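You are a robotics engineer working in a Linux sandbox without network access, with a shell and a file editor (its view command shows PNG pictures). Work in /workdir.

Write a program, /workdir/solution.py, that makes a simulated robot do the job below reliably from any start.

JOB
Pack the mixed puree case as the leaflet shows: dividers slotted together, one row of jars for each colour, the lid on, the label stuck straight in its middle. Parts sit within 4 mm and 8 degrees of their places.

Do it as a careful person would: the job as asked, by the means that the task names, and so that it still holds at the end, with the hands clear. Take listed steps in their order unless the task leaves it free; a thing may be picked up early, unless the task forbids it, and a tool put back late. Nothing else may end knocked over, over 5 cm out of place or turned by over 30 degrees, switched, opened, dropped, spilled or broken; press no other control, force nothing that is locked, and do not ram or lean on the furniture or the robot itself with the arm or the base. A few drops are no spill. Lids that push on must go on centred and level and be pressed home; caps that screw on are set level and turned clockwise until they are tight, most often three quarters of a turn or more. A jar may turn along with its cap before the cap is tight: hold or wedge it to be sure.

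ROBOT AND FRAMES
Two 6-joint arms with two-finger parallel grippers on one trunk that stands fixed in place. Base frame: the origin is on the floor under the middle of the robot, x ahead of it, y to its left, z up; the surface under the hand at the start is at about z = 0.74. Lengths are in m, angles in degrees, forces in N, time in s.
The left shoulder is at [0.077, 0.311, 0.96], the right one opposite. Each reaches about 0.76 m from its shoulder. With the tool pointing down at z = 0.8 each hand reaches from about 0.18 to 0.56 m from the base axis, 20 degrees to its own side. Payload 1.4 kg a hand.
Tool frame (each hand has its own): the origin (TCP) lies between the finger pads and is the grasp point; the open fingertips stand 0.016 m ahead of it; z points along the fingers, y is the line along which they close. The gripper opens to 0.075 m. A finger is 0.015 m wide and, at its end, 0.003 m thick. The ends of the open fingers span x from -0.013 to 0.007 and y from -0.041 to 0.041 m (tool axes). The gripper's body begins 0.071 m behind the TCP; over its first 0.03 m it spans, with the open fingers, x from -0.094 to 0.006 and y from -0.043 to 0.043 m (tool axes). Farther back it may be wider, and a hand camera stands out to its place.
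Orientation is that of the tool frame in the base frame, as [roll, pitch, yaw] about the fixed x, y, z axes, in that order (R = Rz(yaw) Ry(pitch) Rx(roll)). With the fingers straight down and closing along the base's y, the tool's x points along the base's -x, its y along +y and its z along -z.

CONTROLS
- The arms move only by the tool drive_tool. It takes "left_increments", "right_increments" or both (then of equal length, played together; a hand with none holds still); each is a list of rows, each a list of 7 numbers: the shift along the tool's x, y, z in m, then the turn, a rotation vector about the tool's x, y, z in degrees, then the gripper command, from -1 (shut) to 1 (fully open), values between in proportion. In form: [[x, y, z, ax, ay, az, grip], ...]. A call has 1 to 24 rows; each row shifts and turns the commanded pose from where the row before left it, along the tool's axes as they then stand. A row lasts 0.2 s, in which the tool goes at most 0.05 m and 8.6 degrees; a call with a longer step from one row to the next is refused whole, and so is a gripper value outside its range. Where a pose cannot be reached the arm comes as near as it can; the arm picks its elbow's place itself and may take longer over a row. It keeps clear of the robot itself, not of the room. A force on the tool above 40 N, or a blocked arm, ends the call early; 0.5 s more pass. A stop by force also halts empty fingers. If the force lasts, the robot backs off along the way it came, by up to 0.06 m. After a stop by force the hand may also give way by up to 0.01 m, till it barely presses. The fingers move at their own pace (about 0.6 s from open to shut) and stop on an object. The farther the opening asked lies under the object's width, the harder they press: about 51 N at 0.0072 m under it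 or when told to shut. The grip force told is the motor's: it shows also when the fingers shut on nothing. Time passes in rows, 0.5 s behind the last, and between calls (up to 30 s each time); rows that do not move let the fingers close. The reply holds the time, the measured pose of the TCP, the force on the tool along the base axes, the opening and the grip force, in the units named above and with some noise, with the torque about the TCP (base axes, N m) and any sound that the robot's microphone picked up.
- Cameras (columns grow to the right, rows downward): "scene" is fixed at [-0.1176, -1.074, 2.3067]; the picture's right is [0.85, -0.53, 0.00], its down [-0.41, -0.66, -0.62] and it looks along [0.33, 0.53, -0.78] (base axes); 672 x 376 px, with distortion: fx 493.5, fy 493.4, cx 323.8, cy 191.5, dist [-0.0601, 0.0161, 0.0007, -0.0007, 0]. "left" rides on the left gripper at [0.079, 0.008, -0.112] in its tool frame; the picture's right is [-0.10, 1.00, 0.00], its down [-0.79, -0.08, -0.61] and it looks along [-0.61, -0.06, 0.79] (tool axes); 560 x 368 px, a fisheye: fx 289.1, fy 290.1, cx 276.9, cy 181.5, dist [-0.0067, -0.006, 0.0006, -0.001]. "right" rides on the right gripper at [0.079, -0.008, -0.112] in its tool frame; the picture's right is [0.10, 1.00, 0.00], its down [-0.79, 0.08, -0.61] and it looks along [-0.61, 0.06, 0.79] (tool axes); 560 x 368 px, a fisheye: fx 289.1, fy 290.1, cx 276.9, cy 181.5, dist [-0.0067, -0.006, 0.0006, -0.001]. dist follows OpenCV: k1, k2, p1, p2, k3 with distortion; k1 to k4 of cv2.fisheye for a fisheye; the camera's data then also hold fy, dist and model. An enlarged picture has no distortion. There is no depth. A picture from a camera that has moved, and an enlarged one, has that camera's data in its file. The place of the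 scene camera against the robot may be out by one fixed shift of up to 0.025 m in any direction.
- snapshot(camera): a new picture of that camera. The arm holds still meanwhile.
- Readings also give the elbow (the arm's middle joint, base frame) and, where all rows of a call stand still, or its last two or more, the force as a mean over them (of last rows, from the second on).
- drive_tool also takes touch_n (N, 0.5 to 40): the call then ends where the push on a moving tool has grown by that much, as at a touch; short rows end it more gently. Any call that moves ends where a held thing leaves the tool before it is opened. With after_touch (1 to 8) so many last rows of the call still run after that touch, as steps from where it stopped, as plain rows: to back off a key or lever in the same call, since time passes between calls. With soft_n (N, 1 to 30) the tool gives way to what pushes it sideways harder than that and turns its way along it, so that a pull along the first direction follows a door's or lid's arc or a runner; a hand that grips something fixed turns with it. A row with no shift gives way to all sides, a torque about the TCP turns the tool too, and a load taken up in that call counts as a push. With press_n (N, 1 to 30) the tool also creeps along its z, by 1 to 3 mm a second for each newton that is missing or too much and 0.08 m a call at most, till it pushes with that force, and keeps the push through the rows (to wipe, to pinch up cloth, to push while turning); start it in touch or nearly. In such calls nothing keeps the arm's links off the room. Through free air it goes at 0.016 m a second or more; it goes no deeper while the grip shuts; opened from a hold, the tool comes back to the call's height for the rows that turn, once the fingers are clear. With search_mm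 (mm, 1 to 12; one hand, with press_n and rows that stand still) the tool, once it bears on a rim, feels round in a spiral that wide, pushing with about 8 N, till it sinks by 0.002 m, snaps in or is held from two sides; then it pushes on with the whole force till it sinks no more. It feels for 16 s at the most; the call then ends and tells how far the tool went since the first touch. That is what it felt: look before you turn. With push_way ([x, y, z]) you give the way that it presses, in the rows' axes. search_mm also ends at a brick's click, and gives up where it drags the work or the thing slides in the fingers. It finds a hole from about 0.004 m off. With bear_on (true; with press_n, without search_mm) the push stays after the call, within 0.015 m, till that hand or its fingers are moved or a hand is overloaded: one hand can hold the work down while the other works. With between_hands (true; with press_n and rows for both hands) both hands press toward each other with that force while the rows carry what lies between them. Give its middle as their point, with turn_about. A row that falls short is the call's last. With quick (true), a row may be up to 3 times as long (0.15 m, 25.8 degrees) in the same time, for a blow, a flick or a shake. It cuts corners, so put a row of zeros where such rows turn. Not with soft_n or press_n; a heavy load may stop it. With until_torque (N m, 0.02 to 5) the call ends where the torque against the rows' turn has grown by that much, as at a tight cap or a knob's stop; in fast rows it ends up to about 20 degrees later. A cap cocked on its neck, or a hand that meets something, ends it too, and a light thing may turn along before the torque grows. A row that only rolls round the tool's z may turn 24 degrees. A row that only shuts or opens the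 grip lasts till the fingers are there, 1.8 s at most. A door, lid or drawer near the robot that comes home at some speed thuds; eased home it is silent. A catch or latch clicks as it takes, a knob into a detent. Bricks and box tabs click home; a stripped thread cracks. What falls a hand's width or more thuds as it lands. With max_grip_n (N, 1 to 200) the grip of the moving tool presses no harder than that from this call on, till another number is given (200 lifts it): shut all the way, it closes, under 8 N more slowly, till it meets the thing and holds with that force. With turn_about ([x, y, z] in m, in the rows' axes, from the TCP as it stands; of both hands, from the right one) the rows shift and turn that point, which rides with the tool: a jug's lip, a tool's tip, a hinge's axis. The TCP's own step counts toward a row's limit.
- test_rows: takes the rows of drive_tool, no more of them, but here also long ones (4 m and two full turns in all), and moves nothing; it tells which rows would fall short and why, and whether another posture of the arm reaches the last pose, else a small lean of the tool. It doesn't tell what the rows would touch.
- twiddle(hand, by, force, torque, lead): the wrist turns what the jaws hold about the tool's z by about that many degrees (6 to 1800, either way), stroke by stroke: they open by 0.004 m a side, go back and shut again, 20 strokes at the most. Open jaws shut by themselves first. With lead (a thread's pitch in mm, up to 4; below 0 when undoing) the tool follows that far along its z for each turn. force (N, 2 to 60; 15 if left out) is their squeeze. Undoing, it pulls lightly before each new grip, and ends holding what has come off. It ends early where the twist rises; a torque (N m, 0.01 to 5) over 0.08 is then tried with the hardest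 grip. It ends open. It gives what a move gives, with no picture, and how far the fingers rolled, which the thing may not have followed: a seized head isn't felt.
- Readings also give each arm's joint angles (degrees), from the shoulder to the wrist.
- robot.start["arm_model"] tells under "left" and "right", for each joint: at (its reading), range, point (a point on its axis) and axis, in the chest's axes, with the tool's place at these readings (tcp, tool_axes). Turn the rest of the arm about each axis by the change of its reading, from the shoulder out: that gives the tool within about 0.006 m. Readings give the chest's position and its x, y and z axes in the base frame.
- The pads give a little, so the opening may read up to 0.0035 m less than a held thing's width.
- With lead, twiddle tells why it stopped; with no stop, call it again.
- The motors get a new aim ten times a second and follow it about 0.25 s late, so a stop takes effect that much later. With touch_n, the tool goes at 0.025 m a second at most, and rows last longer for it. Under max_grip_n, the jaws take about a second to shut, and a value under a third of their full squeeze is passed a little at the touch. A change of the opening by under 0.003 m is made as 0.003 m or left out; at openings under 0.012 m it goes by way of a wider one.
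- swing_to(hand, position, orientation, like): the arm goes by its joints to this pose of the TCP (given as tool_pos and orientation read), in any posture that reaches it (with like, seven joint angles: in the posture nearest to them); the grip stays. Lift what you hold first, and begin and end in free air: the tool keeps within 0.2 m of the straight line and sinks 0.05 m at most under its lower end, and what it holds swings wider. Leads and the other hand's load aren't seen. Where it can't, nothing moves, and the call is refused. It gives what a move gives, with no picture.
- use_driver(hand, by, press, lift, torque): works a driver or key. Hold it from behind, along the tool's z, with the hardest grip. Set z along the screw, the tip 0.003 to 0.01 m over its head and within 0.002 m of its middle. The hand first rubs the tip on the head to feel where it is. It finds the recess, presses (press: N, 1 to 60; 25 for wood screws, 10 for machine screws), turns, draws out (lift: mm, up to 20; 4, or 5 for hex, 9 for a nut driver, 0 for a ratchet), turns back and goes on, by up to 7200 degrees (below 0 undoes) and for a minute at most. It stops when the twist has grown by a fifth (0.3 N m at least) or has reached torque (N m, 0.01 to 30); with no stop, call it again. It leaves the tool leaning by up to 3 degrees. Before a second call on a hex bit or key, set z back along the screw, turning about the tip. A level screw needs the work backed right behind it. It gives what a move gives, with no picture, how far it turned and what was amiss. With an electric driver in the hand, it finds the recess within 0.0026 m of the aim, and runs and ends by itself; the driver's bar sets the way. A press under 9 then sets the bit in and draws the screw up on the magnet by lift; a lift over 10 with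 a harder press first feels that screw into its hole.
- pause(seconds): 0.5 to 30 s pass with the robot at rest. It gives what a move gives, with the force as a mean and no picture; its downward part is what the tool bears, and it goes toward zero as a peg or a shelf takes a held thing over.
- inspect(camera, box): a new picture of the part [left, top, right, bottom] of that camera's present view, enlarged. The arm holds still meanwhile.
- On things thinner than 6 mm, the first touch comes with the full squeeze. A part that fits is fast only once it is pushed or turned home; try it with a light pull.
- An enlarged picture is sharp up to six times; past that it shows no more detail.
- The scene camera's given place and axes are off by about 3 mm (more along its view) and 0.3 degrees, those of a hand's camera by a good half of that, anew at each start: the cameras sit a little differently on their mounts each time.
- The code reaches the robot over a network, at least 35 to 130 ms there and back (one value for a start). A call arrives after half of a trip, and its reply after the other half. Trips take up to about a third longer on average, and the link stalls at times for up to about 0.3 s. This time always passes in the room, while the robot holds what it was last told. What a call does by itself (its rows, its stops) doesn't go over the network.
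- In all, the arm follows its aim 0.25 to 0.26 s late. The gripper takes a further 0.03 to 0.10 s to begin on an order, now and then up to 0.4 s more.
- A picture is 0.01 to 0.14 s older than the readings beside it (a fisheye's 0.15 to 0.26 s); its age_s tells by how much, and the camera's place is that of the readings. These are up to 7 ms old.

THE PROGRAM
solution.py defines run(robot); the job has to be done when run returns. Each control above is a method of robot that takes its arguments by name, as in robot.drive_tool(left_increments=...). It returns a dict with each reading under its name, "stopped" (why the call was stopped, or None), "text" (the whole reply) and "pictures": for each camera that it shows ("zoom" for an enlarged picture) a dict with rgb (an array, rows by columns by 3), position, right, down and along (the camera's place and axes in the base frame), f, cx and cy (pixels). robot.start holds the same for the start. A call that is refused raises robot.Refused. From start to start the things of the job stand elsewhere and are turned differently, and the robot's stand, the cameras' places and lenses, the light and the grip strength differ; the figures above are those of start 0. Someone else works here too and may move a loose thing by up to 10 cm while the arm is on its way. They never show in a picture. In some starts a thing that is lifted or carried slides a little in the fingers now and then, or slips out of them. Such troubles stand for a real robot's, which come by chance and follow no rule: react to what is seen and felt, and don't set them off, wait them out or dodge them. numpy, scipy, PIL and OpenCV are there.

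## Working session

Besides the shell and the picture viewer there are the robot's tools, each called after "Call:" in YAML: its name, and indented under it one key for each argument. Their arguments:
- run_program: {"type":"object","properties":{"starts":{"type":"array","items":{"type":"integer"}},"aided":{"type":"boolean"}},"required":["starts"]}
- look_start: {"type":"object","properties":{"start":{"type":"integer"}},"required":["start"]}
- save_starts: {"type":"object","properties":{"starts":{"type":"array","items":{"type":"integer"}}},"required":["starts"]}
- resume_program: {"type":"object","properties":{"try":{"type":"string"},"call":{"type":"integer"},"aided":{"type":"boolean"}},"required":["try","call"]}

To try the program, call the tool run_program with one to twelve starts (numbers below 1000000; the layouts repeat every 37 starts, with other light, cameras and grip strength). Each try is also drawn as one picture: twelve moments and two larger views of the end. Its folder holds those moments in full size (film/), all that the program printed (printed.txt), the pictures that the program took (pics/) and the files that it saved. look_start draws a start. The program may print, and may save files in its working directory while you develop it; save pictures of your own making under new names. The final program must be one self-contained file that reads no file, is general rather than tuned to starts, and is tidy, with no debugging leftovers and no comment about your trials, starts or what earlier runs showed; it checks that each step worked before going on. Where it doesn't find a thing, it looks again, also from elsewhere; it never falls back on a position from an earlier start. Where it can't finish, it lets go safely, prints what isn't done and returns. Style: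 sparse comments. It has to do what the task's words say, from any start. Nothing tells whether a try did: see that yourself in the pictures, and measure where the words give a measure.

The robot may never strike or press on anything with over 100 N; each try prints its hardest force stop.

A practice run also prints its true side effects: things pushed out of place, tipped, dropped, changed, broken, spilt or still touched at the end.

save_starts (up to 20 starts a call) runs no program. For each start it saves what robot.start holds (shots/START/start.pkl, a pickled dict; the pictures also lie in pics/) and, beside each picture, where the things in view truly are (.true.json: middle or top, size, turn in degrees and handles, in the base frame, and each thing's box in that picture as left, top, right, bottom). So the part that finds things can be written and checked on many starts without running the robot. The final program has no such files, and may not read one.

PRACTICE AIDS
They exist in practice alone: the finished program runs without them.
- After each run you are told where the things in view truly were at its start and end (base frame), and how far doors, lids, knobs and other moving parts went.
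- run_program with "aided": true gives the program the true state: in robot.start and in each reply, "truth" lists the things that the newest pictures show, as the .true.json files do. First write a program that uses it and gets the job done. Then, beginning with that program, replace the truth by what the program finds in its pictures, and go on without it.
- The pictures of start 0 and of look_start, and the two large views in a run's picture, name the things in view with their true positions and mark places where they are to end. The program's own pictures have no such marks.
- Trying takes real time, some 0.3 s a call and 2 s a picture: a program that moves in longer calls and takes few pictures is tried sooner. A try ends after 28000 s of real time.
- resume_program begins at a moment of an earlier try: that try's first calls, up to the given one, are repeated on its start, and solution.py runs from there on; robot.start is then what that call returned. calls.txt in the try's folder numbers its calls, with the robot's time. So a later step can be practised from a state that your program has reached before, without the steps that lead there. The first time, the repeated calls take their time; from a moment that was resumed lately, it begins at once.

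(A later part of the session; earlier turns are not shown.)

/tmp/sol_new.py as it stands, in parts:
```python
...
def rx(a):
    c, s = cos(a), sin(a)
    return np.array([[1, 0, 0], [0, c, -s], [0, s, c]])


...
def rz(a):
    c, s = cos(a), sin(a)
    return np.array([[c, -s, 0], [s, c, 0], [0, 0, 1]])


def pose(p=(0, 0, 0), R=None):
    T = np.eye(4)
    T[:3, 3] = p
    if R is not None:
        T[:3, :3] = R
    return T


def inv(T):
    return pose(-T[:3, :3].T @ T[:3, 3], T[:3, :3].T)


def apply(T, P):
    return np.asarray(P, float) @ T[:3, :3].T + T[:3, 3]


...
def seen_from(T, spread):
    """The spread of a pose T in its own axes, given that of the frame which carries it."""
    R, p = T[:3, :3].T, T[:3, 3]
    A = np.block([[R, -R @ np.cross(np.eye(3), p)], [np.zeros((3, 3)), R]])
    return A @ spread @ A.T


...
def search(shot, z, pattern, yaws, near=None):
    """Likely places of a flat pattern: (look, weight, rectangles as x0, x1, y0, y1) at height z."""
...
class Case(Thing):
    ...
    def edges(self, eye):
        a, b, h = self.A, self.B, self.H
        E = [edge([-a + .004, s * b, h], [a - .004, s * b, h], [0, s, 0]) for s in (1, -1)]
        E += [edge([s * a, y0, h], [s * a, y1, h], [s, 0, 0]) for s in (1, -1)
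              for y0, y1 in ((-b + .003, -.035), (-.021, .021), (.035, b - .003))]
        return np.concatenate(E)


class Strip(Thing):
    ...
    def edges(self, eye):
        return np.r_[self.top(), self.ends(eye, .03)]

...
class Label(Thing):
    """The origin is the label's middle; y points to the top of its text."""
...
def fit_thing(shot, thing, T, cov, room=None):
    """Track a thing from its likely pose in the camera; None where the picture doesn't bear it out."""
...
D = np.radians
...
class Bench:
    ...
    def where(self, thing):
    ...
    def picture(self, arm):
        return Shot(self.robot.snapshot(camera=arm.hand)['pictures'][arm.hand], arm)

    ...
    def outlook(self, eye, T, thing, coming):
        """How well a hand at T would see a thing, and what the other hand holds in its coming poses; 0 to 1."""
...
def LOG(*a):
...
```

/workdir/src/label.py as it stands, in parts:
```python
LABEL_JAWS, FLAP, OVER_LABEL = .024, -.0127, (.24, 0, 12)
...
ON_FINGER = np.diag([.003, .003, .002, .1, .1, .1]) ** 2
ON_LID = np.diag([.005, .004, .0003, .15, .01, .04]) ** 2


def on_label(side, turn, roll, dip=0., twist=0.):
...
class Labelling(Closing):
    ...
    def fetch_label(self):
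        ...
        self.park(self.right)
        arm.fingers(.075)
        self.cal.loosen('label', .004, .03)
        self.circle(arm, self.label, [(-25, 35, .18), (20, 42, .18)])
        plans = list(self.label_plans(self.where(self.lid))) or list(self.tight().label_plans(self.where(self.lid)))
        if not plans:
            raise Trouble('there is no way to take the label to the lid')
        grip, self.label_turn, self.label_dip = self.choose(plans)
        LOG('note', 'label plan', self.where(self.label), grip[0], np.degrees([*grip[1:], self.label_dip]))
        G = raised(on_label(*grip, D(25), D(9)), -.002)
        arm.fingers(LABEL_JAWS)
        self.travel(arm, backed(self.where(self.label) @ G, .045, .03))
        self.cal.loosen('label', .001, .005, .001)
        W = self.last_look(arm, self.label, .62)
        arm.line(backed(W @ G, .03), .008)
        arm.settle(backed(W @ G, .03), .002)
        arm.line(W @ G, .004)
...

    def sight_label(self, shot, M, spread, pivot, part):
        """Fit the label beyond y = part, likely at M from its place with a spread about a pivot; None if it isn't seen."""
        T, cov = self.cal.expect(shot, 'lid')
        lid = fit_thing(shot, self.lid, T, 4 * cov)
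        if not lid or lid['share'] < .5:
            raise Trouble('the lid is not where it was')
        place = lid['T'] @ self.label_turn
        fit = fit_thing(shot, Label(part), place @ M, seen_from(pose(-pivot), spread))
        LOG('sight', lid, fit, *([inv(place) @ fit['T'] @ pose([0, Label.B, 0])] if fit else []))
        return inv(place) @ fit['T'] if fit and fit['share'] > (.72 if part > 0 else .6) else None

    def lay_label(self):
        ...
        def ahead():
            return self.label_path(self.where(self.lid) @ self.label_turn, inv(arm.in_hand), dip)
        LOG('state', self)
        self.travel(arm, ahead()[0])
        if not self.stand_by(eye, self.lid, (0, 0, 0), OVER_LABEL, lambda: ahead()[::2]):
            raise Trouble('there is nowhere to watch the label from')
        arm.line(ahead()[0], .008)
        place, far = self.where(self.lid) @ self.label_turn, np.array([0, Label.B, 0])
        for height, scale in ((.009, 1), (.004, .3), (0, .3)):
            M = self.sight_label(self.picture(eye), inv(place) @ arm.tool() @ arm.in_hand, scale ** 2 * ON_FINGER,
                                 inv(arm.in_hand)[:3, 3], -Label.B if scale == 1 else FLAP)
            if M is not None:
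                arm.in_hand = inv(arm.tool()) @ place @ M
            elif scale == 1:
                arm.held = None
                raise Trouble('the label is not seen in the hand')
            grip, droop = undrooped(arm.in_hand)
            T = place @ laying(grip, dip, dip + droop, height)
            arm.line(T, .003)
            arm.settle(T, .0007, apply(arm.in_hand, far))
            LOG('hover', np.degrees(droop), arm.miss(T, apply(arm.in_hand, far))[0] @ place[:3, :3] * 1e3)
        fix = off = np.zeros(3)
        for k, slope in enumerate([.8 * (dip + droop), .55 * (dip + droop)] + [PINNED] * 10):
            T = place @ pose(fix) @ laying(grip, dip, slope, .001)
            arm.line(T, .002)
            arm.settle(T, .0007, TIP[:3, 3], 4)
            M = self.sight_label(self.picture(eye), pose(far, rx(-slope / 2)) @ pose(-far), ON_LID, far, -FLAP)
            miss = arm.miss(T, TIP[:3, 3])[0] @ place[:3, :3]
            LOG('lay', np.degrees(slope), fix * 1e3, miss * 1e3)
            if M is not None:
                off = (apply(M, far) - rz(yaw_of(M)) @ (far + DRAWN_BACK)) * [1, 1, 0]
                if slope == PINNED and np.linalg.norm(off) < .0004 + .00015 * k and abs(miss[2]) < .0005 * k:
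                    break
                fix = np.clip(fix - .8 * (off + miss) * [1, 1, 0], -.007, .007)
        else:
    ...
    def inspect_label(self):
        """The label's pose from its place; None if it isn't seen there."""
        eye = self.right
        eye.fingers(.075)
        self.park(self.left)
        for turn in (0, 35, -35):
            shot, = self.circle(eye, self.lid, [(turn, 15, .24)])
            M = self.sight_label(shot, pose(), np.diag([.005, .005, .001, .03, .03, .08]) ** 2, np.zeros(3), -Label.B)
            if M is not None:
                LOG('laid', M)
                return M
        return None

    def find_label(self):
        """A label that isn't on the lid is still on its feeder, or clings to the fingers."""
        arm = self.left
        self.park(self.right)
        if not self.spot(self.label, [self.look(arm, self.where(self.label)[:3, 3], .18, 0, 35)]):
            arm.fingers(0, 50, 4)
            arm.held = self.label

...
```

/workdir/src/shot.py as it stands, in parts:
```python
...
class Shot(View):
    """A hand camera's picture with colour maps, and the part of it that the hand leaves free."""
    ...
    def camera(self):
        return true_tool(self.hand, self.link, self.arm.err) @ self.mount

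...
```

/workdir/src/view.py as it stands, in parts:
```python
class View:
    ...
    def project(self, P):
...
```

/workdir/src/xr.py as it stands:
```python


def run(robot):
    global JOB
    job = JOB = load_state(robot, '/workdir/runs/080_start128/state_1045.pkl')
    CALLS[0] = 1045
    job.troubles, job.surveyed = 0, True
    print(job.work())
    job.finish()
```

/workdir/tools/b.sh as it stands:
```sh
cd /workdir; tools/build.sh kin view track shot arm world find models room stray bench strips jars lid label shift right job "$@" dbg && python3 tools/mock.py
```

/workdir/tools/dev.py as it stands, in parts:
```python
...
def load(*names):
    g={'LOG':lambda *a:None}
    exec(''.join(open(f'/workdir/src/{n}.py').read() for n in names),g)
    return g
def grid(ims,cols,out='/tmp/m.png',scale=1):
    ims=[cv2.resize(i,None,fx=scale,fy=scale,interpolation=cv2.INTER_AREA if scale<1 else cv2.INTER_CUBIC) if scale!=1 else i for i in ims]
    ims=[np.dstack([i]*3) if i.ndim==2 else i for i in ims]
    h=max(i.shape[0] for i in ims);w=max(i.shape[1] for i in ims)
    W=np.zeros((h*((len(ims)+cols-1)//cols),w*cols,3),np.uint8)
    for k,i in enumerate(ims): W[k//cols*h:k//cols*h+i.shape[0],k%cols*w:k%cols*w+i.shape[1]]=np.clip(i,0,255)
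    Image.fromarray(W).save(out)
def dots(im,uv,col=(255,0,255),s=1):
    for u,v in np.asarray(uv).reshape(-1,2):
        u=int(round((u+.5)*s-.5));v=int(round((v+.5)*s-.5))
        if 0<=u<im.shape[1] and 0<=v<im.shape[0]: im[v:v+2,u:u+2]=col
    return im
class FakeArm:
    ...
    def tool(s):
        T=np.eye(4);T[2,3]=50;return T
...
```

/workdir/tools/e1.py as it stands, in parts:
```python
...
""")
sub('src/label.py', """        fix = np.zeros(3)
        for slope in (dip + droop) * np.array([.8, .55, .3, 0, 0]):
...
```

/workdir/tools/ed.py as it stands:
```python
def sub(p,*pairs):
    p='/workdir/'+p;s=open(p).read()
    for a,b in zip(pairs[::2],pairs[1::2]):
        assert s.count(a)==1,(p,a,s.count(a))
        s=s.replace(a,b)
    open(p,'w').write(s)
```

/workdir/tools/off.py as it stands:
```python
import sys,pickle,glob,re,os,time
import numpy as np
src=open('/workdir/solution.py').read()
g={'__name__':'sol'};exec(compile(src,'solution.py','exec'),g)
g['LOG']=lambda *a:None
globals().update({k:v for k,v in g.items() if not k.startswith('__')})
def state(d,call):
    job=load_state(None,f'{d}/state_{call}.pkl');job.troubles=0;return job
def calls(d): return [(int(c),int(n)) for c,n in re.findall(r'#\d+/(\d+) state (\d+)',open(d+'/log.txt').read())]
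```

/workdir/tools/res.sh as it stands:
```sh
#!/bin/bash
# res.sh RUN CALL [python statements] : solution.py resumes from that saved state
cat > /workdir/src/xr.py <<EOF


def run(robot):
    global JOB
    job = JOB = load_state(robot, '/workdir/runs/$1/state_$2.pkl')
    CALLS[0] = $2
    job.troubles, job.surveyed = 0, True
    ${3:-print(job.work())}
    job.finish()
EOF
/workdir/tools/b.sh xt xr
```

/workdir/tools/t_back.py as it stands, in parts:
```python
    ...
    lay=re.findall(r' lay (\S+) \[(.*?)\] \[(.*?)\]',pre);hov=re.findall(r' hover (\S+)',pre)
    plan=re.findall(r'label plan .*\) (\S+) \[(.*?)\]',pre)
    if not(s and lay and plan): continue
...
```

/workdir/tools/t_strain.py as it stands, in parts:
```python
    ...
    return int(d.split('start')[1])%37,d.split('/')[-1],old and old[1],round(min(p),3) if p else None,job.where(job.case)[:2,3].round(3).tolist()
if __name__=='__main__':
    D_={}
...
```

View /tmp/m.png

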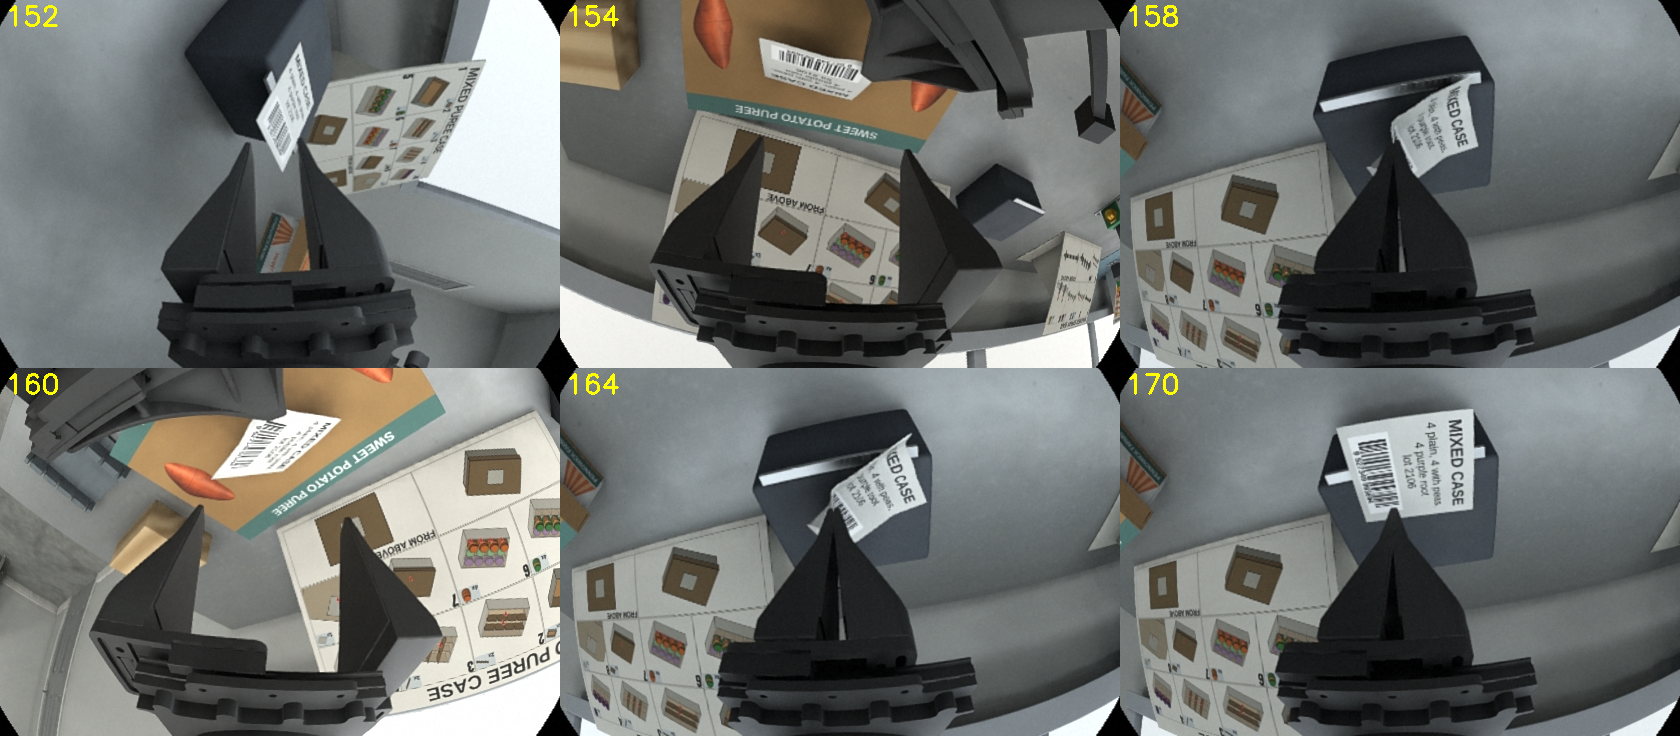

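```bash
cd /workdir/tools; cat > t_hang.py <<'E'
from off import *
import cv2
from dev import FakeArm,grid,dots
np.set_printoptions(precision=1,suppress=True,linewidth=200)
def shot_of(e):
    a=FakeArm(e['hand'],e['mount']);a.opening=e['opening'];a.q=e['link'].copy();a.err=e['err'][:18]
    return Shot(e['pic'],a)
d=sys.argv[1];L=pickle.load(open(f'/workdir/runs/{d}/log.pkl','rb'))['log']
ims=[]
for k in map(int,sys.argv[2:]):
    e=L[k-1];s=shot_of(e);T0=inv(s.camera())@e['held']['left'][1]
    out=[]
    for part in (-Label.B,FLAP,-FLAP):
      best=None
      for droop,yaw,back in product(D([0,12,24,36,48]),D([0,-15,15]),(0,)):
        pv=np.array([-.028,-.025,0])
        T=T0@pose(pv,rx(-droop)@rz(yaw))@pose(-pv)
        f=fit_thing(s,Label(part),T,seen_from(pose(-pv),np.diag([.005,.005,.004,.15,.15,.15])**2))
        if f and (not best or f['count']>best[0]['count']): best=f,droop,yaw
      if best:
        f=best[0];M=inv(T0)@f['T'];print(k,part,f['count'],round(f['share'],2),round(f['odd'],1),np.degrees(best[1:]),'pinch in label',apply(inv(M),pv)*1e3,Rot.from_matrix(M[:3,:3]).as_euler('xyz',degrees=True));out.append((part,f['T']))
    im=cv2.resize(np.array(e['pic']['rgb']),None,fx=3,fy=3,interpolation=cv2.INTER_CUBIC)
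    for col,(part,T) in zip([(255,0,255),(0,255,0),(255,0,0),(0,255,255)],[(-Label.B,T0)]+out):
        uv=s.project(apply(s.camera()@T,Label(part).edges(None)[:,:3]));uv=uv[0] if isinstance(uv,tuple) else uv
        dots(im,uv,col,3)
    c=np.mean(uv,0)*3;x,y=int(max(c[0]-350,0)),int(max(c[1]-250,0));ims.append(im[y:y+500,x:x+700])
grid(ims,2)
E
grep -n "def " ../src/shot.py ../src/view.py; python t_hang.py 083_start159 153 154 160
```

```text
../src/shot.py:9:def finger_outline(half):
../src/shot.py:18:    def __init__(self, pic, arm):
../src/shot.py:46:    def mount(self):
../src/shot.py:49:    def hide(self, P, margin):
../src/shot.py:54:    def hide_arm(self, arm):
../src/shot.py:61:    def camera(self):
../src/shot.py:64:    def in_sight(self, Q):
../src/shot.py:69:    def at(self, img, P):
../src/shot.py:74:    def colour(self, name):
../src/shot.py:93:def true_mount(shots):
../src/shot.py:108:def slide(before, after, T, P, maps):
../src/shot.py:110:    def values(shot, blur, moves):
../src/shot.py:116:    def move(down, across, turn):
../src/view.py:6:    def __init__(self, pic):
../src/view.py:16:    def project(self, P):
153 -0.038 81 0.88 1.8 [0. 0.] pinch in label [-33.8 -26.9  -3.1] [-9.   3.3 -1.3]
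153 -0.0127 53 1.0 2.8 [24. 15.] pinch in label [-33.6 -29.9  -3.7] [-10.6   2.8  -1.2]
153 0.0127 35 0.95 1.0 [0. 0.] pinch in label [-30.1 -26.    1.1] [-5.   1.7 -5.2]
154 -0.038 81 0.88 1.8 [0. 0.] pinch in label [-33.5 -26.8  -3.4] [-9.   3.4 -1.3]
154 -0.0127 51 0.96 2.2 [12. 15.] pinch in label [-33.3 -28.3  -3.2] [-9.5  2.6 -1. ]
154 0.0127 36 0.97 1.0 [12.  0.] pinch in label [-29.9 -27.   -0.7] [-6.9  1.4 -4.7]
160 -0.038 81 0.88 1.7 [ 0. 15.] pinch in label [-31.4 -25.6  -4. ] [-9.5  3.5 12.6]
160 -0.0127 53 1.0 1.8 [12.  0.] pinch in label [-31.1 -27.3  -4. ] [-10.2   3.2  11.6]
160 0.0127 37 1.0 3.2 [36. 15.] pinch in label [-31.8 -32.2  -3.3] [-11.7   2.2  10.6]
```

View /tmp/m.png

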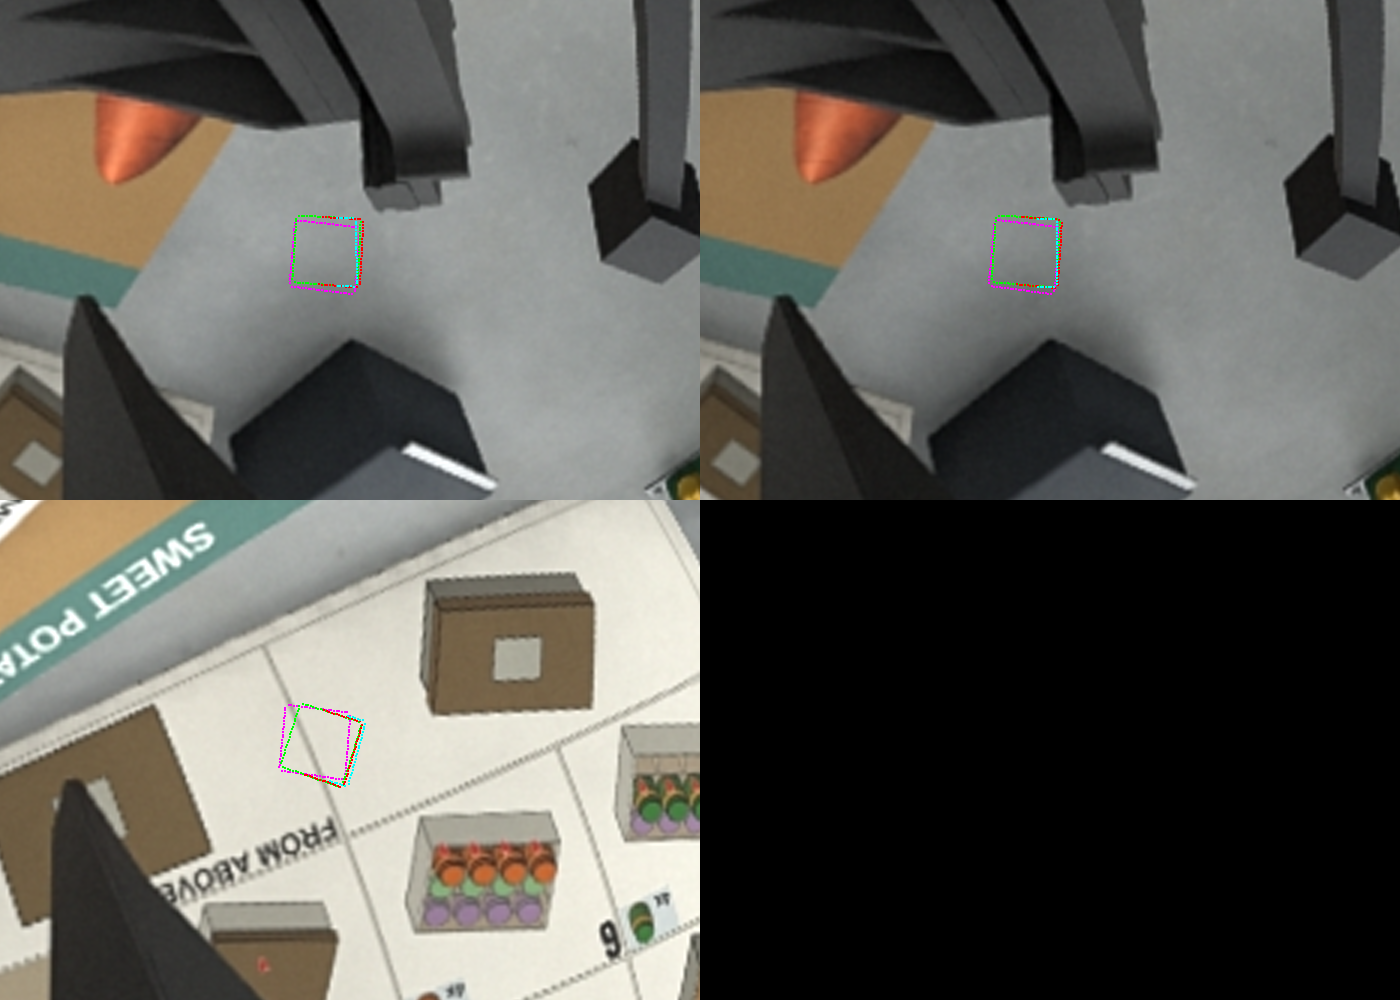

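```bash
cd /workdir/tools; cat ../src/track.py; sed -n 1,70p ../src/shot.py
```

```text
def sample(img, uv):
    uv = np.asarray(uv, np.float32)
    flat = uv.reshape(-1, 2)
    pad = -len(flat) % 512
    flat = np.concatenate([flat, np.zeros((pad, 2), np.float32)]).reshape(-1, 512, 2)
    out = cv2.remap(img, flat, None, cv2.INTER_LINEAR, borderMode=cv2.BORDER_REPLICATE)
    out = out.reshape(-1, *img.shape[2:])
    return out[:len(out) - pad].reshape(*uv.shape[:-1], *img.shape[2:])


def edge(a, b, side, channel=0, width=0., step=.005):
    """Samples on a line: point, tangent, the way to the brighter side, channel, ridge width."""
    a, b = np.asarray(a, float), np.asarray(b, float)
    n = max(2, int(np.linalg.norm(b - a) / step))
    P = a + (b - a) * ((np.arange(n) + .5) / n)[:, None]
    rest = np.r_[(b - a) / np.linalg.norm(b - a), side, channel, width]
    return np.c_[P, np.tile(rest, (n, 1))]


def nudge(T, d):
    """Shift and turn a pose in its own frame."""
    return T @ pose(d[:3], rotmat(d[3:]))


def profiles(view, T, E, maps, free, reach):
    """Edge strength across each visible sample, and how a change of pose moves the sample."""
    P = E[:, :3]
    uv = view.project(apply(T, P))
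    along = view.project(apply(T, P + 1e-4 * E[:, 3:6])) - uv
    across = view.project(apply(T, P + 1e-4 * E[:, 6:9])) - uv
    along /= np.linalg.norm(along, axis=1, keepdims=True) + 1e-12
    normal = np.c_[-along[:, 1], along[:, 0]]
    scale = (normal * across).sum(1)
    normal *= np.where(scale < 0, -1, 1)[:, None]
    seen = (uv > 2).all(1) & (uv < [view.w - 3, view.h - 3]).all(1) & (sample(free, uv) > .99)
    seen &= apply(T, P)[:, 2] > .01
    E, P, uv, along, normal, scale = E[seen], P[seen], uv[seen], along[seen], normal[seen], abs(scale[seen])
    if len(E) < 4:
        return None
    offs = np.arange(-reach, reach + .1, .5)
    grid = uv[:, None] + offs[None, :, None] * normal[:, None]
    half = np.maximum(E[:, 10] * scale * 5e3, np.where(E[:, 10] > 0, .9, 0))[:, None, None] * normal[:, None]
    score = np.zeros(grid.shape[:2])
    for c, img in enumerate(maps):
        m = E[:, 9] == c
        if not m.any():
            continue
        n, t = normal[m, None], 1.5 * along[m, None]

        def rise(g):
            return sum(sample(img, g + n + k * t) - sample(img, g - n + k * t) for k in (-1, 0, 1)) / 3
        up, down = rise(grid[m] - half[m]), -rise(grid[m] + half[m])
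        ridge = np.sqrt(np.maximum(up, 0) * np.maximum(down, 0))
        score[m] = np.where(E[m, 10:] > 0, ridge, up)
    score *= sample(free, grid) > .99
    J = np.stack([((view.project(apply(nudge(T, d), P)) - uv) * normal).sum(1) for d in np.eye(6) * 1e-5], 1) / 1e-5
    return np.maximum(score, 0), J


def track(view, T, E, maps, free, cov, strong=.25, noise=1., slack=1.):
    """Fit a model's pose in the camera to the picture's edges, given its likely pose and spread."""
    rng = np.random.default_rng(0)
    L = np.linalg.cholesky(cov + 1e-12 * np.eye(6))
    got = profiles(view, T, E, maps, free, 1)
    if got is None:
        return None
    spread = np.percentile(np.linalg.norm(got[1] @ L, axis=1), 80)
    reach = int(np.clip(3 * spread, 4, 40))
    z = np.zeros(6)
    if reach > 4:
        score, J = profiles(view, T, E, maps, free, reach)
        score = np.minimum(score / strong, 1.5).astype(np.float32)
        pick = slice(None, None, max(1, len(J) // 120))
        score, A = score[pick], 2 * (J @ L)[pick]
        Z = rng.normal(size=(2500, 6)) * 1.3
        for blur in (reach / 8, reach / 12, reach / 18, 1., .7, .5):
            blur = max(blur, .5)
            soft = cv2.dilate(score, np.ones((1, 2 * int(blur * 1.5) + 1), np.uint8))
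            soft = np.pad(cv2.GaussianBlur(soft, (0, 1), 2 * blur), ((0, 0), (1, 1)))
            at = np.clip(np.rint(Z @ A.T).astype(int) + 2 * reach + 1, 0, 4 * reach + 2)
            value = soft[np.arange(len(A)), at].mean(1) - .004 * (Z ** 2).sum(1)
            best = Z[np.argsort(-value)[:50]]
            z = best[0]
            stir = np.linalg.cholesky(np.linalg.inv(A.T @ A / len(A) / (2 * blur) ** 2 * 6 + 4 * np.eye(6)))
            Z = np.r_[best, best[rng.integers(50, size=1500)] + rng.normal(size=(1500, 6)) @ stir.T]
    d = L @ z
    for reach, tol in ((4, 1.5), (3, 1.), (2, .7), (2, .7)):
        got = profiles(view, nudge(T, d), E, maps, free, reach + 1)
        if got is None:
            return None
        score, J = got
        offs = np.arange(-reach - 1, reach + 1.1, .5)
        k = np.argmax((score * np.exp(-.5 * (offs / (1.5 * reach)) ** 2))[:, 1:-1], 1) + 1
        i = np.arange(len(k))
        for _ in range(2):
            k = np.clip(k + (score[i, k + 1] > score[i, k]) - 1 * (score[i, k - 1] > score[i, k]), 1, len(offs) - 2)
        a, b, c = score[i, k - 1], score[i, k], score[i, k + 1]
        miss = offs[k] + np.clip(.25 * (a - c) / np.minimum(a - 2 * b + c, -1e-9), -.5, .5)
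        clear = np.clip(b / strong * 2 - .6, 0, 1) * (b >= np.maximum(a, c))
        A, z0 = J @ L, np.linalg.solve(L, d)
        dz = np.zeros(6)
        for _ in range(5):
            w = clear / (1 + ((miss - A @ dz) / tol / slack) ** 2) ** 2 / noise ** 2
            H = A.T @ (w[:, None] * A) + np.eye(6)
            dz = np.linalg.solve(H, A.T @ (w * miss) - z0)
        d = L @ (z0 + dz)
    miss = miss - A @ dz
    good = (clear > .5) & (abs(miss) < slack)
    info = J.T @ (w[:, None] * J)
    return {'T': nudge(T, d), 'info': info, 'pull': np.linalg.solve(info + 1e-3 * np.eye(6), J.T @ (w * miss)),
            'share': good.mean(), 'count': int(good.sum()), 'odd': np.linalg.norm(z0 + dz)}


FINGER = [(.016, -.008, .003), (.005, -.016, .005), (-.005, -.022, .0075), (-.015, -.028, .0105),
          (-.03, -.037, .0165), (-.045, -.055, .022), (-.062, -.09, .025)]
OUTLINE_SHIFT = [.0001, -.0004, -.0025]
TIP, TOE, PAD = pose([-.001, 0, .016]), pose([.006, 0, .016]), pose([-.004, 0, .008])


def finger_outline(half):
    """Corners of one finger (tool axes) at half an opening."""
    return np.array([[x, half + y, z] for z, back, thick in FINGER
                     for x, y in ((.006, 0), (.006, thick), (back, 0), (back, thick * .6))])


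class Shot(View):
    """A hand camera's picture with colour maps, and the part of it that the hand leaves free."""

    def __init__(self, pic, arm):
        super().__init__(pic)
        self.hand, self.arm, self.link = arm.hand, arm, arm.link()
        self.free = np.ones((self.h, self.w), np.float32)
        for side in (1, -1):
            self.hide(apply(inv(self.mount), finger_outline(arm.opening / 2) * [1, side, 1]), 5)
        self.hide(apply(inv(self.mount), [[x, y, z] for x in (-.094, .006) for y in np.linspace(-.05, .05, 7)
                                          for z in (-.064, -.11)]), 5)
        if self.model == 'fisheye':
            u, v = np.meshgrid(np.arange(self.w) - self.c[0], np.arange(self.h) - self.c[1])
            self.free[np.hypot(u, v) > 1.02 * self.f[0]] = 0
        rgb = cv2.GaussianBlur(self.raw.astype(np.float32), (0, 0), .6)
        px = rgb[::3, ::3][self.free[::3, ::3] > 0]
        grey = np.full(3, 110, np.float32)
        for limit in (.3, .15):
            n = px / grey
            plain = (np.ptp(n, axis=1) < limit * n.max(1)) & (px.mean(1) > 45) & (px.max(1) < 235)
            if plain.sum() > 50:
                tint = np.median(px[plain] / px[plain].mean(1, keepdims=True), axis=0)
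                grey = 110 * tint
        self.rgb = rgb / grey
        self.hide_arm(arm.partner)
        log = np.log(self.rgb + .08)
        self.rg, self.gb = log[..., 0] - log[..., 1], log[..., 1] - log[..., 2]
        self.blue = np.ascontiguousarray(self.rgb[..., 2])
        self.looks = {}

    @property
    def mount(self):
        return self.arm.mount

    def hide(self, P, margin):
        hull = cv2.convexHull(np.clip(self.project(P), -2000, 2000).astype(np.int32))
        cv2.fillPoly(self.free, [hull], 0)
        cv2.polylines(self.free, [hull], True, 0, 2 * margin)

    def hide_arm(self, arm):
        balls = np.r_[carry(arm.tool(), hand_balls(arm.hand, round(arm.opening * 1000))), arm_balls(arm.hand, arm.link())]
        P = apply(inv(self.camera()), balls[:, :3])
        sizes = self.f[0] * (balls[:, 3] + .004) / np.linalg.norm(P, axis=1)
        for (u, v), size in zip(self.project(P[P[:, 2] > .02]), sizes[P[:, 2] > .02]):
            cv2.circle(self.free, (int(u), int(v)), int(size), 0, -1)

    def camera(self):
        return true_tool(self.hand, self.link, self.arm.err) @ self.mount

    def in_sight(self, Q):
        uv = self.project(Q)
        inside = (Q[..., 2] > .01) & (uv > 0).all(-1) & (uv < [self.w - 1, self.h - 1]).all(-1)
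        return uv, inside & (sample(self.free, uv) > .99)

    def at(self, img, P):
        """A map's values at points in the room, and whether each is in sight."""
```

```bash
cd /workdir/tools; cat > /tmp/e.py <<'E'
from ed import sub
sub('src/label.py', '''    def sight_label(self, shot, M, spread, pivot, part):
        """Fit the label beyond y = part, likely at M from its place with a spread about a pivot; None if it isn't seen."""
''', '''    def sight_label(self, shot, M, spreads, pivot, part):
        """Fit the label beyond y = part, likely at M from its place, by some spreads about a pivot; None if it isn't seen."""
''', """        fit = fit_thing(shot, Label(part), place @ M, seen_from(pose(-pivot), spread))
        LOG('sight', lid, fit, *([inv(place) @ fit['T'] @ pose([0, Label.B, 0])] if fit else []))
        return inv(place) @ fit['T'] if fit and fit['share'] > (.72 if part > 0 else .6) else None
""", """        fits = [fit_thing(shot, Label(part), place @ M, seen_from(pose(-pivot), spread)) for spread in spreads]
        fit = max(filter(None, fits), key=lambda fit: fit['count'], default=None)
        LOG('sight', lid, fit, *([inv(place) @ fit['T'] @ pose([0, Label.B, 0])] if fit else []))
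        return inv(place) @ fit['T'] if fit and fit['share'] > (.72 if part > 0 else .6) else None
""", """        for height, scale in ((.009, 1), (.004, .3), (0, .3)):
            M = self.sight_label(self.picture(eye), inv(place) @ arm.tool() @ arm.in_hand, scale ** 2 * ON_FINGER,
                                 inv(arm.in_hand)[:3, 3], -Label.B if scale == 1 else FLAP)
""", """        for height, part, scales in ((.009, -Label.B, (1, 2, 4, 7)), (.004, FLAP, [.09]), (0, FLAP, [.09])):
            M = self.sight_label(self.picture(eye), inv(place) @ arm.tool() @ arm.in_hand,
                                 [scale * ON_FINGER for scale in scales], inv(arm.in_hand)[:3, 3], part)
""", "            elif scale == 1:\n", "            elif part != FLAP:\n",
"pose(-far), ON_LID, far", "pose(-far), [ON_LID], far",
"pose(), np.diag([.005, .005, .001, .03, .03, .08]) ** 2, np.zeros(3)", "pose(), [LAID, 4 * LAID], np.zeros(3)",
"""ON_LID = np.diag([.005, .004, .0003, .15, .01, .04]) ** 2
""", """ON_LID = np.diag([.005, .004, .0003, .15, .01, .04]) ** 2
LAID = np.diag([.005, .005, .001, .03, .03, .08]) ** 2
""", "self.where(self.label)[:3, 3], .18, 0, 35)]):", "self.where(self.label)[:3, 3], .28, 0, 30)]):")
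E
PYTHONPATH=. python /tmp/e.py; ./b.sh x3; cat > t_sight.py <<'E'
from off import *
from dev import FakeArm
from multiprocessing import Pool
np.set_printoptions(precision=1,suppress=True,linewidth=200)
def one(d):
    t=open(d+'/log.txt').read()
    if 'label plan' not in t: return []
    m=re.search(r'state 1\n.*outlook.*\n(?:.*\n){1,6}?#(\d+)/\d+ sight (\S+ \S+) (.*)',t[t.index('label plan'):])
    if not m: return []
    e=pickle.load(open(d+'/log.pkl','rb'))['log'][int(m[1])-1]
    a=FakeArm(e['hand'],e['mount']);a.opening=e['opening'];a.q=e['link'].copy();a.err=e['err'][:18]
    s=Shot(e['pic'],a)
    if 'left' not in e['held']: return []
    W=e['held']['left'][1];T0=inv(s.camera())@W
    side=float(re.search(r'label plan .*\) (\S+) ',t)[1]);pv=np.array([side*.028,-.025,0]);out=[]
    for sc in (1,2,4,7):
        f=fit_thing(s,Label(),T0,seen_from(pose(-pv),sc*ON_FINGER))
        M=f and inv(T0)@f['T']
        out.append('%d %s %s'%(f['count'],(apply(M,pv)-pv)*1e3,Rot.from_matrix(M[:3,:3]).as_euler('xyz',degrees=True).round()) if f else '-')
    return [d.split('/')[-1]+' '+m[3][:7]+' | '+' | '.join(out)]
if __name__=='__main__':
    for r in sum(Pool(2).map(one,sorted(glob.glob('/workdir/runs/08[23]_start*'))),[]): print(re.sub(' +',' ',r))
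E
python t_sight.py
```

```text
ok
082_start101 n64/81 | 82 [2.8 2.7 0.5] [-10. -3. 1.] | 82 [2.9 2.9 0.7] [-10. -3. 1.] | 81 [2.9 2.8 0.9] [-10. -3. 1.] | 81 [3. 2.8 1. ] [-10. -4. 1.]
082_start102 n48/79 | 57 [0.5 0.5 0.3] [-4. -3. -1.] | 87 [1.5 6.8 2.7] [-8. -3. 0.] | 86 [1.6 7. 3. ] [-9. -3. 1.] | 84 [1.7 6.9 3.3] [-9. -3. 1.]
082_start103 n60/80 | 78 [-0.7 1.8 0.5] [-9. -3. 1.] | 82 [-0.4 2.3 1. ] [-9. -3. 2.] | 82 [-0.2 2.4 1.2] [-10. -3. 2.] | 82 [-0.1 2.3 1.4] [-10. -4. 2.]
082_start104 n76/78 | 81 [1.1 1.5 0.4] [-8. 3. -1.] | 81 [1. 1.7 0.3] [-9. 3. -1.] | 81 [0.9 2. 0.2] [-9. 3. -1.] | 81 [0.8 2.2 0.1] [-9. 3. -1.]
082_start105 n64/80 | 77 [-0.1 3.3 -0. ] [-7. -3. 1.] | 85 [0.2 4.4 0.3] [-9. -2. 2.] | 85 [0.4 4.5 0.7] [-10. -2. 2.] | 85 [0.5 4.6 1.1] [-10. -2. 2.]
082_start106 n69/80 | 85 [-1.4 3.1 0.3] [-7. 3. -1.] | 86 [-1.4 3.2 0.7] [-7. 4. -1.] | 86 [-1.2 3.3 1.4] [-8. 4. -1.] | 84 [-1. 3.2 2. ] [-8. 4. -1.]
082_start107 n60/78 | 78 [0.8 3. 0.5] [-9. 3. -1.] | 83 [0.7 3.3 1.2] [-9. 3. -2.] | 81 [0.7 3.2 1.7] [-10. 4. -2.] | 81 [0.7 3.1 2.1] [-10. 4. -2.]
082_start108 n76/80 | 85 [-0.2 -0.4 -0.1] [-7. 3. -1.] | 85 [-0.1 -0.4 0.3] [-7. 4. -1.] | 85 [ 0.1 -0.4 0.8] [-8. 4. -1.] | 85 [ 0.2 -0.4 1.2] [-8. 4. -1.]
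082_start109 n76/82 | 85 [1.2 2.4 0.2] [-7. 4. -2.] | 85 [1.4 2.5 0.7] [-7. 4. -2.] | 85 [1.6 2.5 1.4] [-8. 4. -2.] | 84 [1.9 2.5 2. ] [-8. 4. -2.]
082_start110 n79/79 | 80 [1.7 3.3 0.3] [-9. 4. -1.] | 79 [1.8 3.4 0.4] [-9. 4. -1.] | 79 [1.8 3.4 0.4] [-9. 4. -1.] | 79 [1.9 3.4 0.5] [-10. 4. -1.]
082_start165 n61/80 | 83 [2.8 1.8 0.2] [-9. -3. 1.] | 86 [3.1 2.1 0.6] [-9. -3. 1.] | 84 [3.2 2. 1.1] [-9. -3. 1.] | 84 [3.3 1.8 1.4] [-10. -3. 1.]
082_start172 n63/77 | 82 [ 3.9 0.6 -0.4] [-8. 4. -4.] | 81 [ 4.1 0.8 -0.3] [-8. 4. -4.] | 80 [ 4.2 0.9 -0.3] [-9. 4. -4.] | 81 [ 4.2 0.9 -0.3] [-9. 4. -4.]
083_start148 n55/77 | 80 [0.3 2.4 0.6] [-9. 3. -3.] | 78 [0.4 2.4 0.8] [-10. 4. -3.] | 78 [0.7 2.4 1.1] [-10. 4. -3.] | 78 [0.9 2.3 1.2] [-10. 4. -3.]
083_start149 n79/81 | 86 [ 2. 0.1 -0.5] [-9. -3. -0.] | 86 [ 2.1 0.2 -0.2] [-9. -3. -0.] | 86 [2.2 0.2 0.1] [-9. -3. -0.] | 86 [2.3 0.2 0.4] [-9. -3. -0.]
083_start150 n74/80 | 80 [ 0.9 1.1 -0.1] [-9. -2. -1.] | 79 [1.2 1.2 0.1] [-9. -2. -1.] | 79 [1.5 1.1 0.5] [-9. -2. -0.] | 79 [1.8 1. 0.8] [-9. -2. -0.]
083_start151 n67/79 | 82 [-1.3 -0.4 0.4] [-7. -2. 2.] | 84 [-1.2 -0.1 1. ] [-9. -2. 2.] | 84 [-1.1 0. 1.6] [-9. -2. 2.] | 84 [-1. 0.1 1.9] [-9. -3. 2.]
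083_start152 n74/82 | 84 [-2. 1.5 -0.4] [-7. -2. 0.] | 85 [-2.1 1.6 0.2] [-8. -2. 0.] | 85 [-2.1 1.8 1. ] [-9. -2. 0.] | 85 [-2.1 1.9 1.8] [-9. -3. 0.]
083_start153 n78/78 | 82 [0.8 2.1 0.7] [-8. 3. -0.] | 82 [0.7 2.3 0.7] [-8. 3. -1.] | 81 [0.6 2.5 0.6] [-8. 4. -1.] | 81 [0.5 2.6 0.5] [-8. 4. -1.]
083_start154 n68/79 | 85 [0.3 2.2 0. ] [-9. 3. -2.] | 85 [0.3 2.3 0.3] [-9. 3. -2.] | 85 [0.2 2.3 0.6] [-10. 3. -2.] | 85 [0.2 2.3 0.9] [-10. 3. -2.]
083_start155 n69/81 | 71 [0.6 0.4 1. ] [-0. -1. -1.] | 72 [0.6 0.5 1.3] [-1. -1. -1.] | 76 [0.6 0.8 1.7] [-3. -1. -1.] | 80 [0.6 1. 2.1] [-5. -1. -1.]
083_start156 n79/82 | 88 [-0.2 5.6 0.2] [-7. 3. -1.] | 87 [-0.3 5.9 0.4] [-7. 4. -1.] | 87 [-0.2 5.9 0.7] [-8. 4. -1.] | 87 [-0.2 6. 0.9] [-8. 4. -1.]
083_start157 n79/81 | 86 [ 0.2 2.8 -0.1] [-8. 3. -2.] | 86 [0.2 2.9 0.1] [-8. 4. -2.] | 86 [0.3 2.9 0.4] [-8. 4. -2.] | 84 [0.4 2.9 0.7] [-8. 4. -2.]
083_start158 n77/78 | 81 [2.2 1.7 0.1] [-10. 4. -2.] | 80 [2.2 1.7 0.2] [-10. 4. -2.] | 78 [2.2 1.7 0.4] [-10. 4. -2.] | 78 [2.1 1.6 0.5] [-10. 4. -2.]
083_start159 None | 44 [3.1 1.2 0.2] [-7. -1. -3.] | 78 [5.6 2.1 2.5] [-9. 3. -1.] | 81 [5.8 2.2 2.8] [-9. 3. -1.] | 80 [5.9 2.3 2.9] [-9. 4. -1.]
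```

```bash
cd /workdir/tools; sed -i 's/(1, 2, 4, 7)/(1, 2, 4)/' ../src/label.py; ./res.sh 083_start159 922; cd ../runs; grep " note slide" 083_start155/log.txt | cut -c1-150; sed -n '/note strain/,/label plan/p' 083_start155/log.txt | grep -v "check\|press" | cut -c1-200 | head -50; echo; sed -n '/^#2[0-3]\//,/^#30\//p' 083_start149/log.txt | grep -v " sink" | cut -c1-150 | head -50
```

```text
ok
#19/45 note slide right (0.3486 -0.0610 0.7400|[0.  0.  3.4]) (0.2888 -0.0305 0.7400|[  0.    0.  -20.5]) (0.1165 -0.0684 0.0757|[-180.   28.  -90.])
#183/1069 note strain 1.804
#183/1069 note lid plan (0.4354 -0.4027 0.7693|[ 0.   0.  -3.3]) [30. 90. 12. 12.]
#184/1086 pinched 0.0304 0.03224
#184/1090 outlook 0.7589 0.6673
#186/1095 watch lid n164/180 odd1.5
#187/1097 watch lid n182/187 odd0.6
#187/1099 lid 2 [ -5.1  -6.6 -19. ] [-1.9 -2.3 -8.6]
#187/1100 lid 3 [-10.2  -5.7 -16.6] [-3.8  0.3 -5.8]
#187/1101 lid 4 [ -6.9  -7.  -16.1] [-2.5 -2.4 -7. ]
#188/1107 lid on n166/166 odd3.9
#188/1107 corners [20.9  0.8 21.1  0.9] [ 6.3 13.7]
#189/1117 lid on n158/158 odd2.6
#189/1117 corners [21.   1.3 20.6  0.9] [4.2 8.9]
#190/1127 lid on n149/149 odd1.9
#190/1127 corners [-0.1 -0.4 -0.7 -1. ] [1.2 0.9]
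#191/1137 lid on n158/158 odd0.7
#191/1137 state 1
#193/1143 note label plan (0.5623 0.3319 0.8144|[  0.    0.  -98.4]) -1 [ -8. -90.  29.]

#20/49 check right rack n181/181 odd1.5
#22/58 slide [0.2 0.  0.3] 0.5899 0.5903
#22/58 held long strip 1 n8/8 odd0.2
#23/60 slide [0.  0.1 0. ] 0.5278 0.5284
#23/60 held long strip 1 n8/8 odd0.2
#23/60 check right case n93/93 odd0.5
#23/73 note caught long strip 1 0.06452 0
#23/84 note caught long strip 1 0.06526 0
#23/94 note caught long strip 1 0.06513 2.5
#23/105 note caught long strip 1 0.06503 -2.5
#23/114 note caught long strip 1 0.06443 5
#23/123 note caught long strip 1 0.06479 -5
#23/124 note pin (0.3624 -0.0887 0.8317|[180.   32.  127.9])
#23/129 note trouble the long strip 1 is caught on its way
#23/129 state 19
#24/136 check left case n125/125 odd3.0
#25/138 check left case n113/113 odd1.3
#26/141 slide [0.8 0.  0. ] 0.5775 0.5873
#26/141 held long strip 1 n8/8 odd0.3
#26/142 outlook 0.88 0.6244
#27/144 check left case n78/80 odd0.5
#28/145 watch long strip 1 n96/121 odd0.4
#30/149 slide [0. 0. 0.] 0.9755 0.9756
```

Call:
resume_program:
  try: "083_start159"
  call: 922

```text
start 159: the program ran to its end; ended at 1621 s after 115 calls; force stops 0; side effects: none; picture: runs/084_start159/film.png
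truly, at the start (base frame, m): puree case middle [0.537, -0.153, 0.777], turned -96.0 degrees; long divider strip middle [0.33, -0.409, 0.772], turned -94.0 degrees; long divider strip middle [0.36, -0.41, 0.772], turned -94.0 degrees; short divider strip middle [0.39, -0.412, 0.773], turned -94.0 degrees; short divider strip middle [0.42, -0.414, 0.773], turned -94.0 degrees; short divider strip middle [0.45, -0.416, 0.773], turned -94.0 degrees; puree jar middle [0.44, 0.421, 0.774], turned -98.0 degrees; puree jar middle [0.432, 0.172, 0.774], turned -35.0 degrees; puree jar middle [0.305, 0.1, 0.774], turned 175.0 degrees; puree jar middle [0.513, 0.069, 0.774], turned 133.0 degrees; puree jar middle [0.344, 0.349, 0.774], turned 124.0 degrees; puree jar middle [0.604, 0.104, 0.774], turned -146.0 degrees; puree jar middle [0.402, 0.043, 0.774], turned 29.0 degrees; puree jar middle [0.351, -0.109, 0.774], turned 8.0 degrees; puree jar middle [0.496, 0.284, 0.774], turned -45.0 degrees; puree jar middle [0.312, 0.186, 0.774], turned -96.0 degrees
truly, at the end (base frame, m): puree case middle [0.497, -0.152, 0.777], turned -81.0 degrees; long divider strip middle [0.525, -0.149, 0.77], turned 99.0 degrees; long divider strip middle [0.469, -0.158, 0.77], turned 99.0 degrees; short divider strip middle [0.506, -0.209, 0.769], turned 9.0 degrees; short divider strip middle [0.497, -0.153, 0.769], turned 10.0 degrees; short divider strip middle [0.488, -0.097, 0.769], turned 10.0 degrees; puree jar middle [0.438, -0.135, 0.778], turned -132.0 degrees; puree jar middle [0.426, -0.077, 0.778], turned -52.0 degrees; puree jar middle [0.444, -0.19, 0.778], turned 132.0 degrees; puree jar middle [0.456, -0.245, 0.778], turned 72.0 degrees; puree jar middle [0.484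, -0.068, 0.778], turned 54.0 degrees; puree jar middle [0.511, -0.238, 0.778], turned -68.0 degrees; puree jar middle [0.501, -0.181, 0.778], turned -10.0 degrees; puree jar middle [0.539, -0.06, 0.778], turned -91.0 degrees; puree jar middle [0.568, -0.228, 0.778], turned 169.0 degrees; puree jar middle [0.556, -0.171, 0.778], turned 82.0 degrees
None
```

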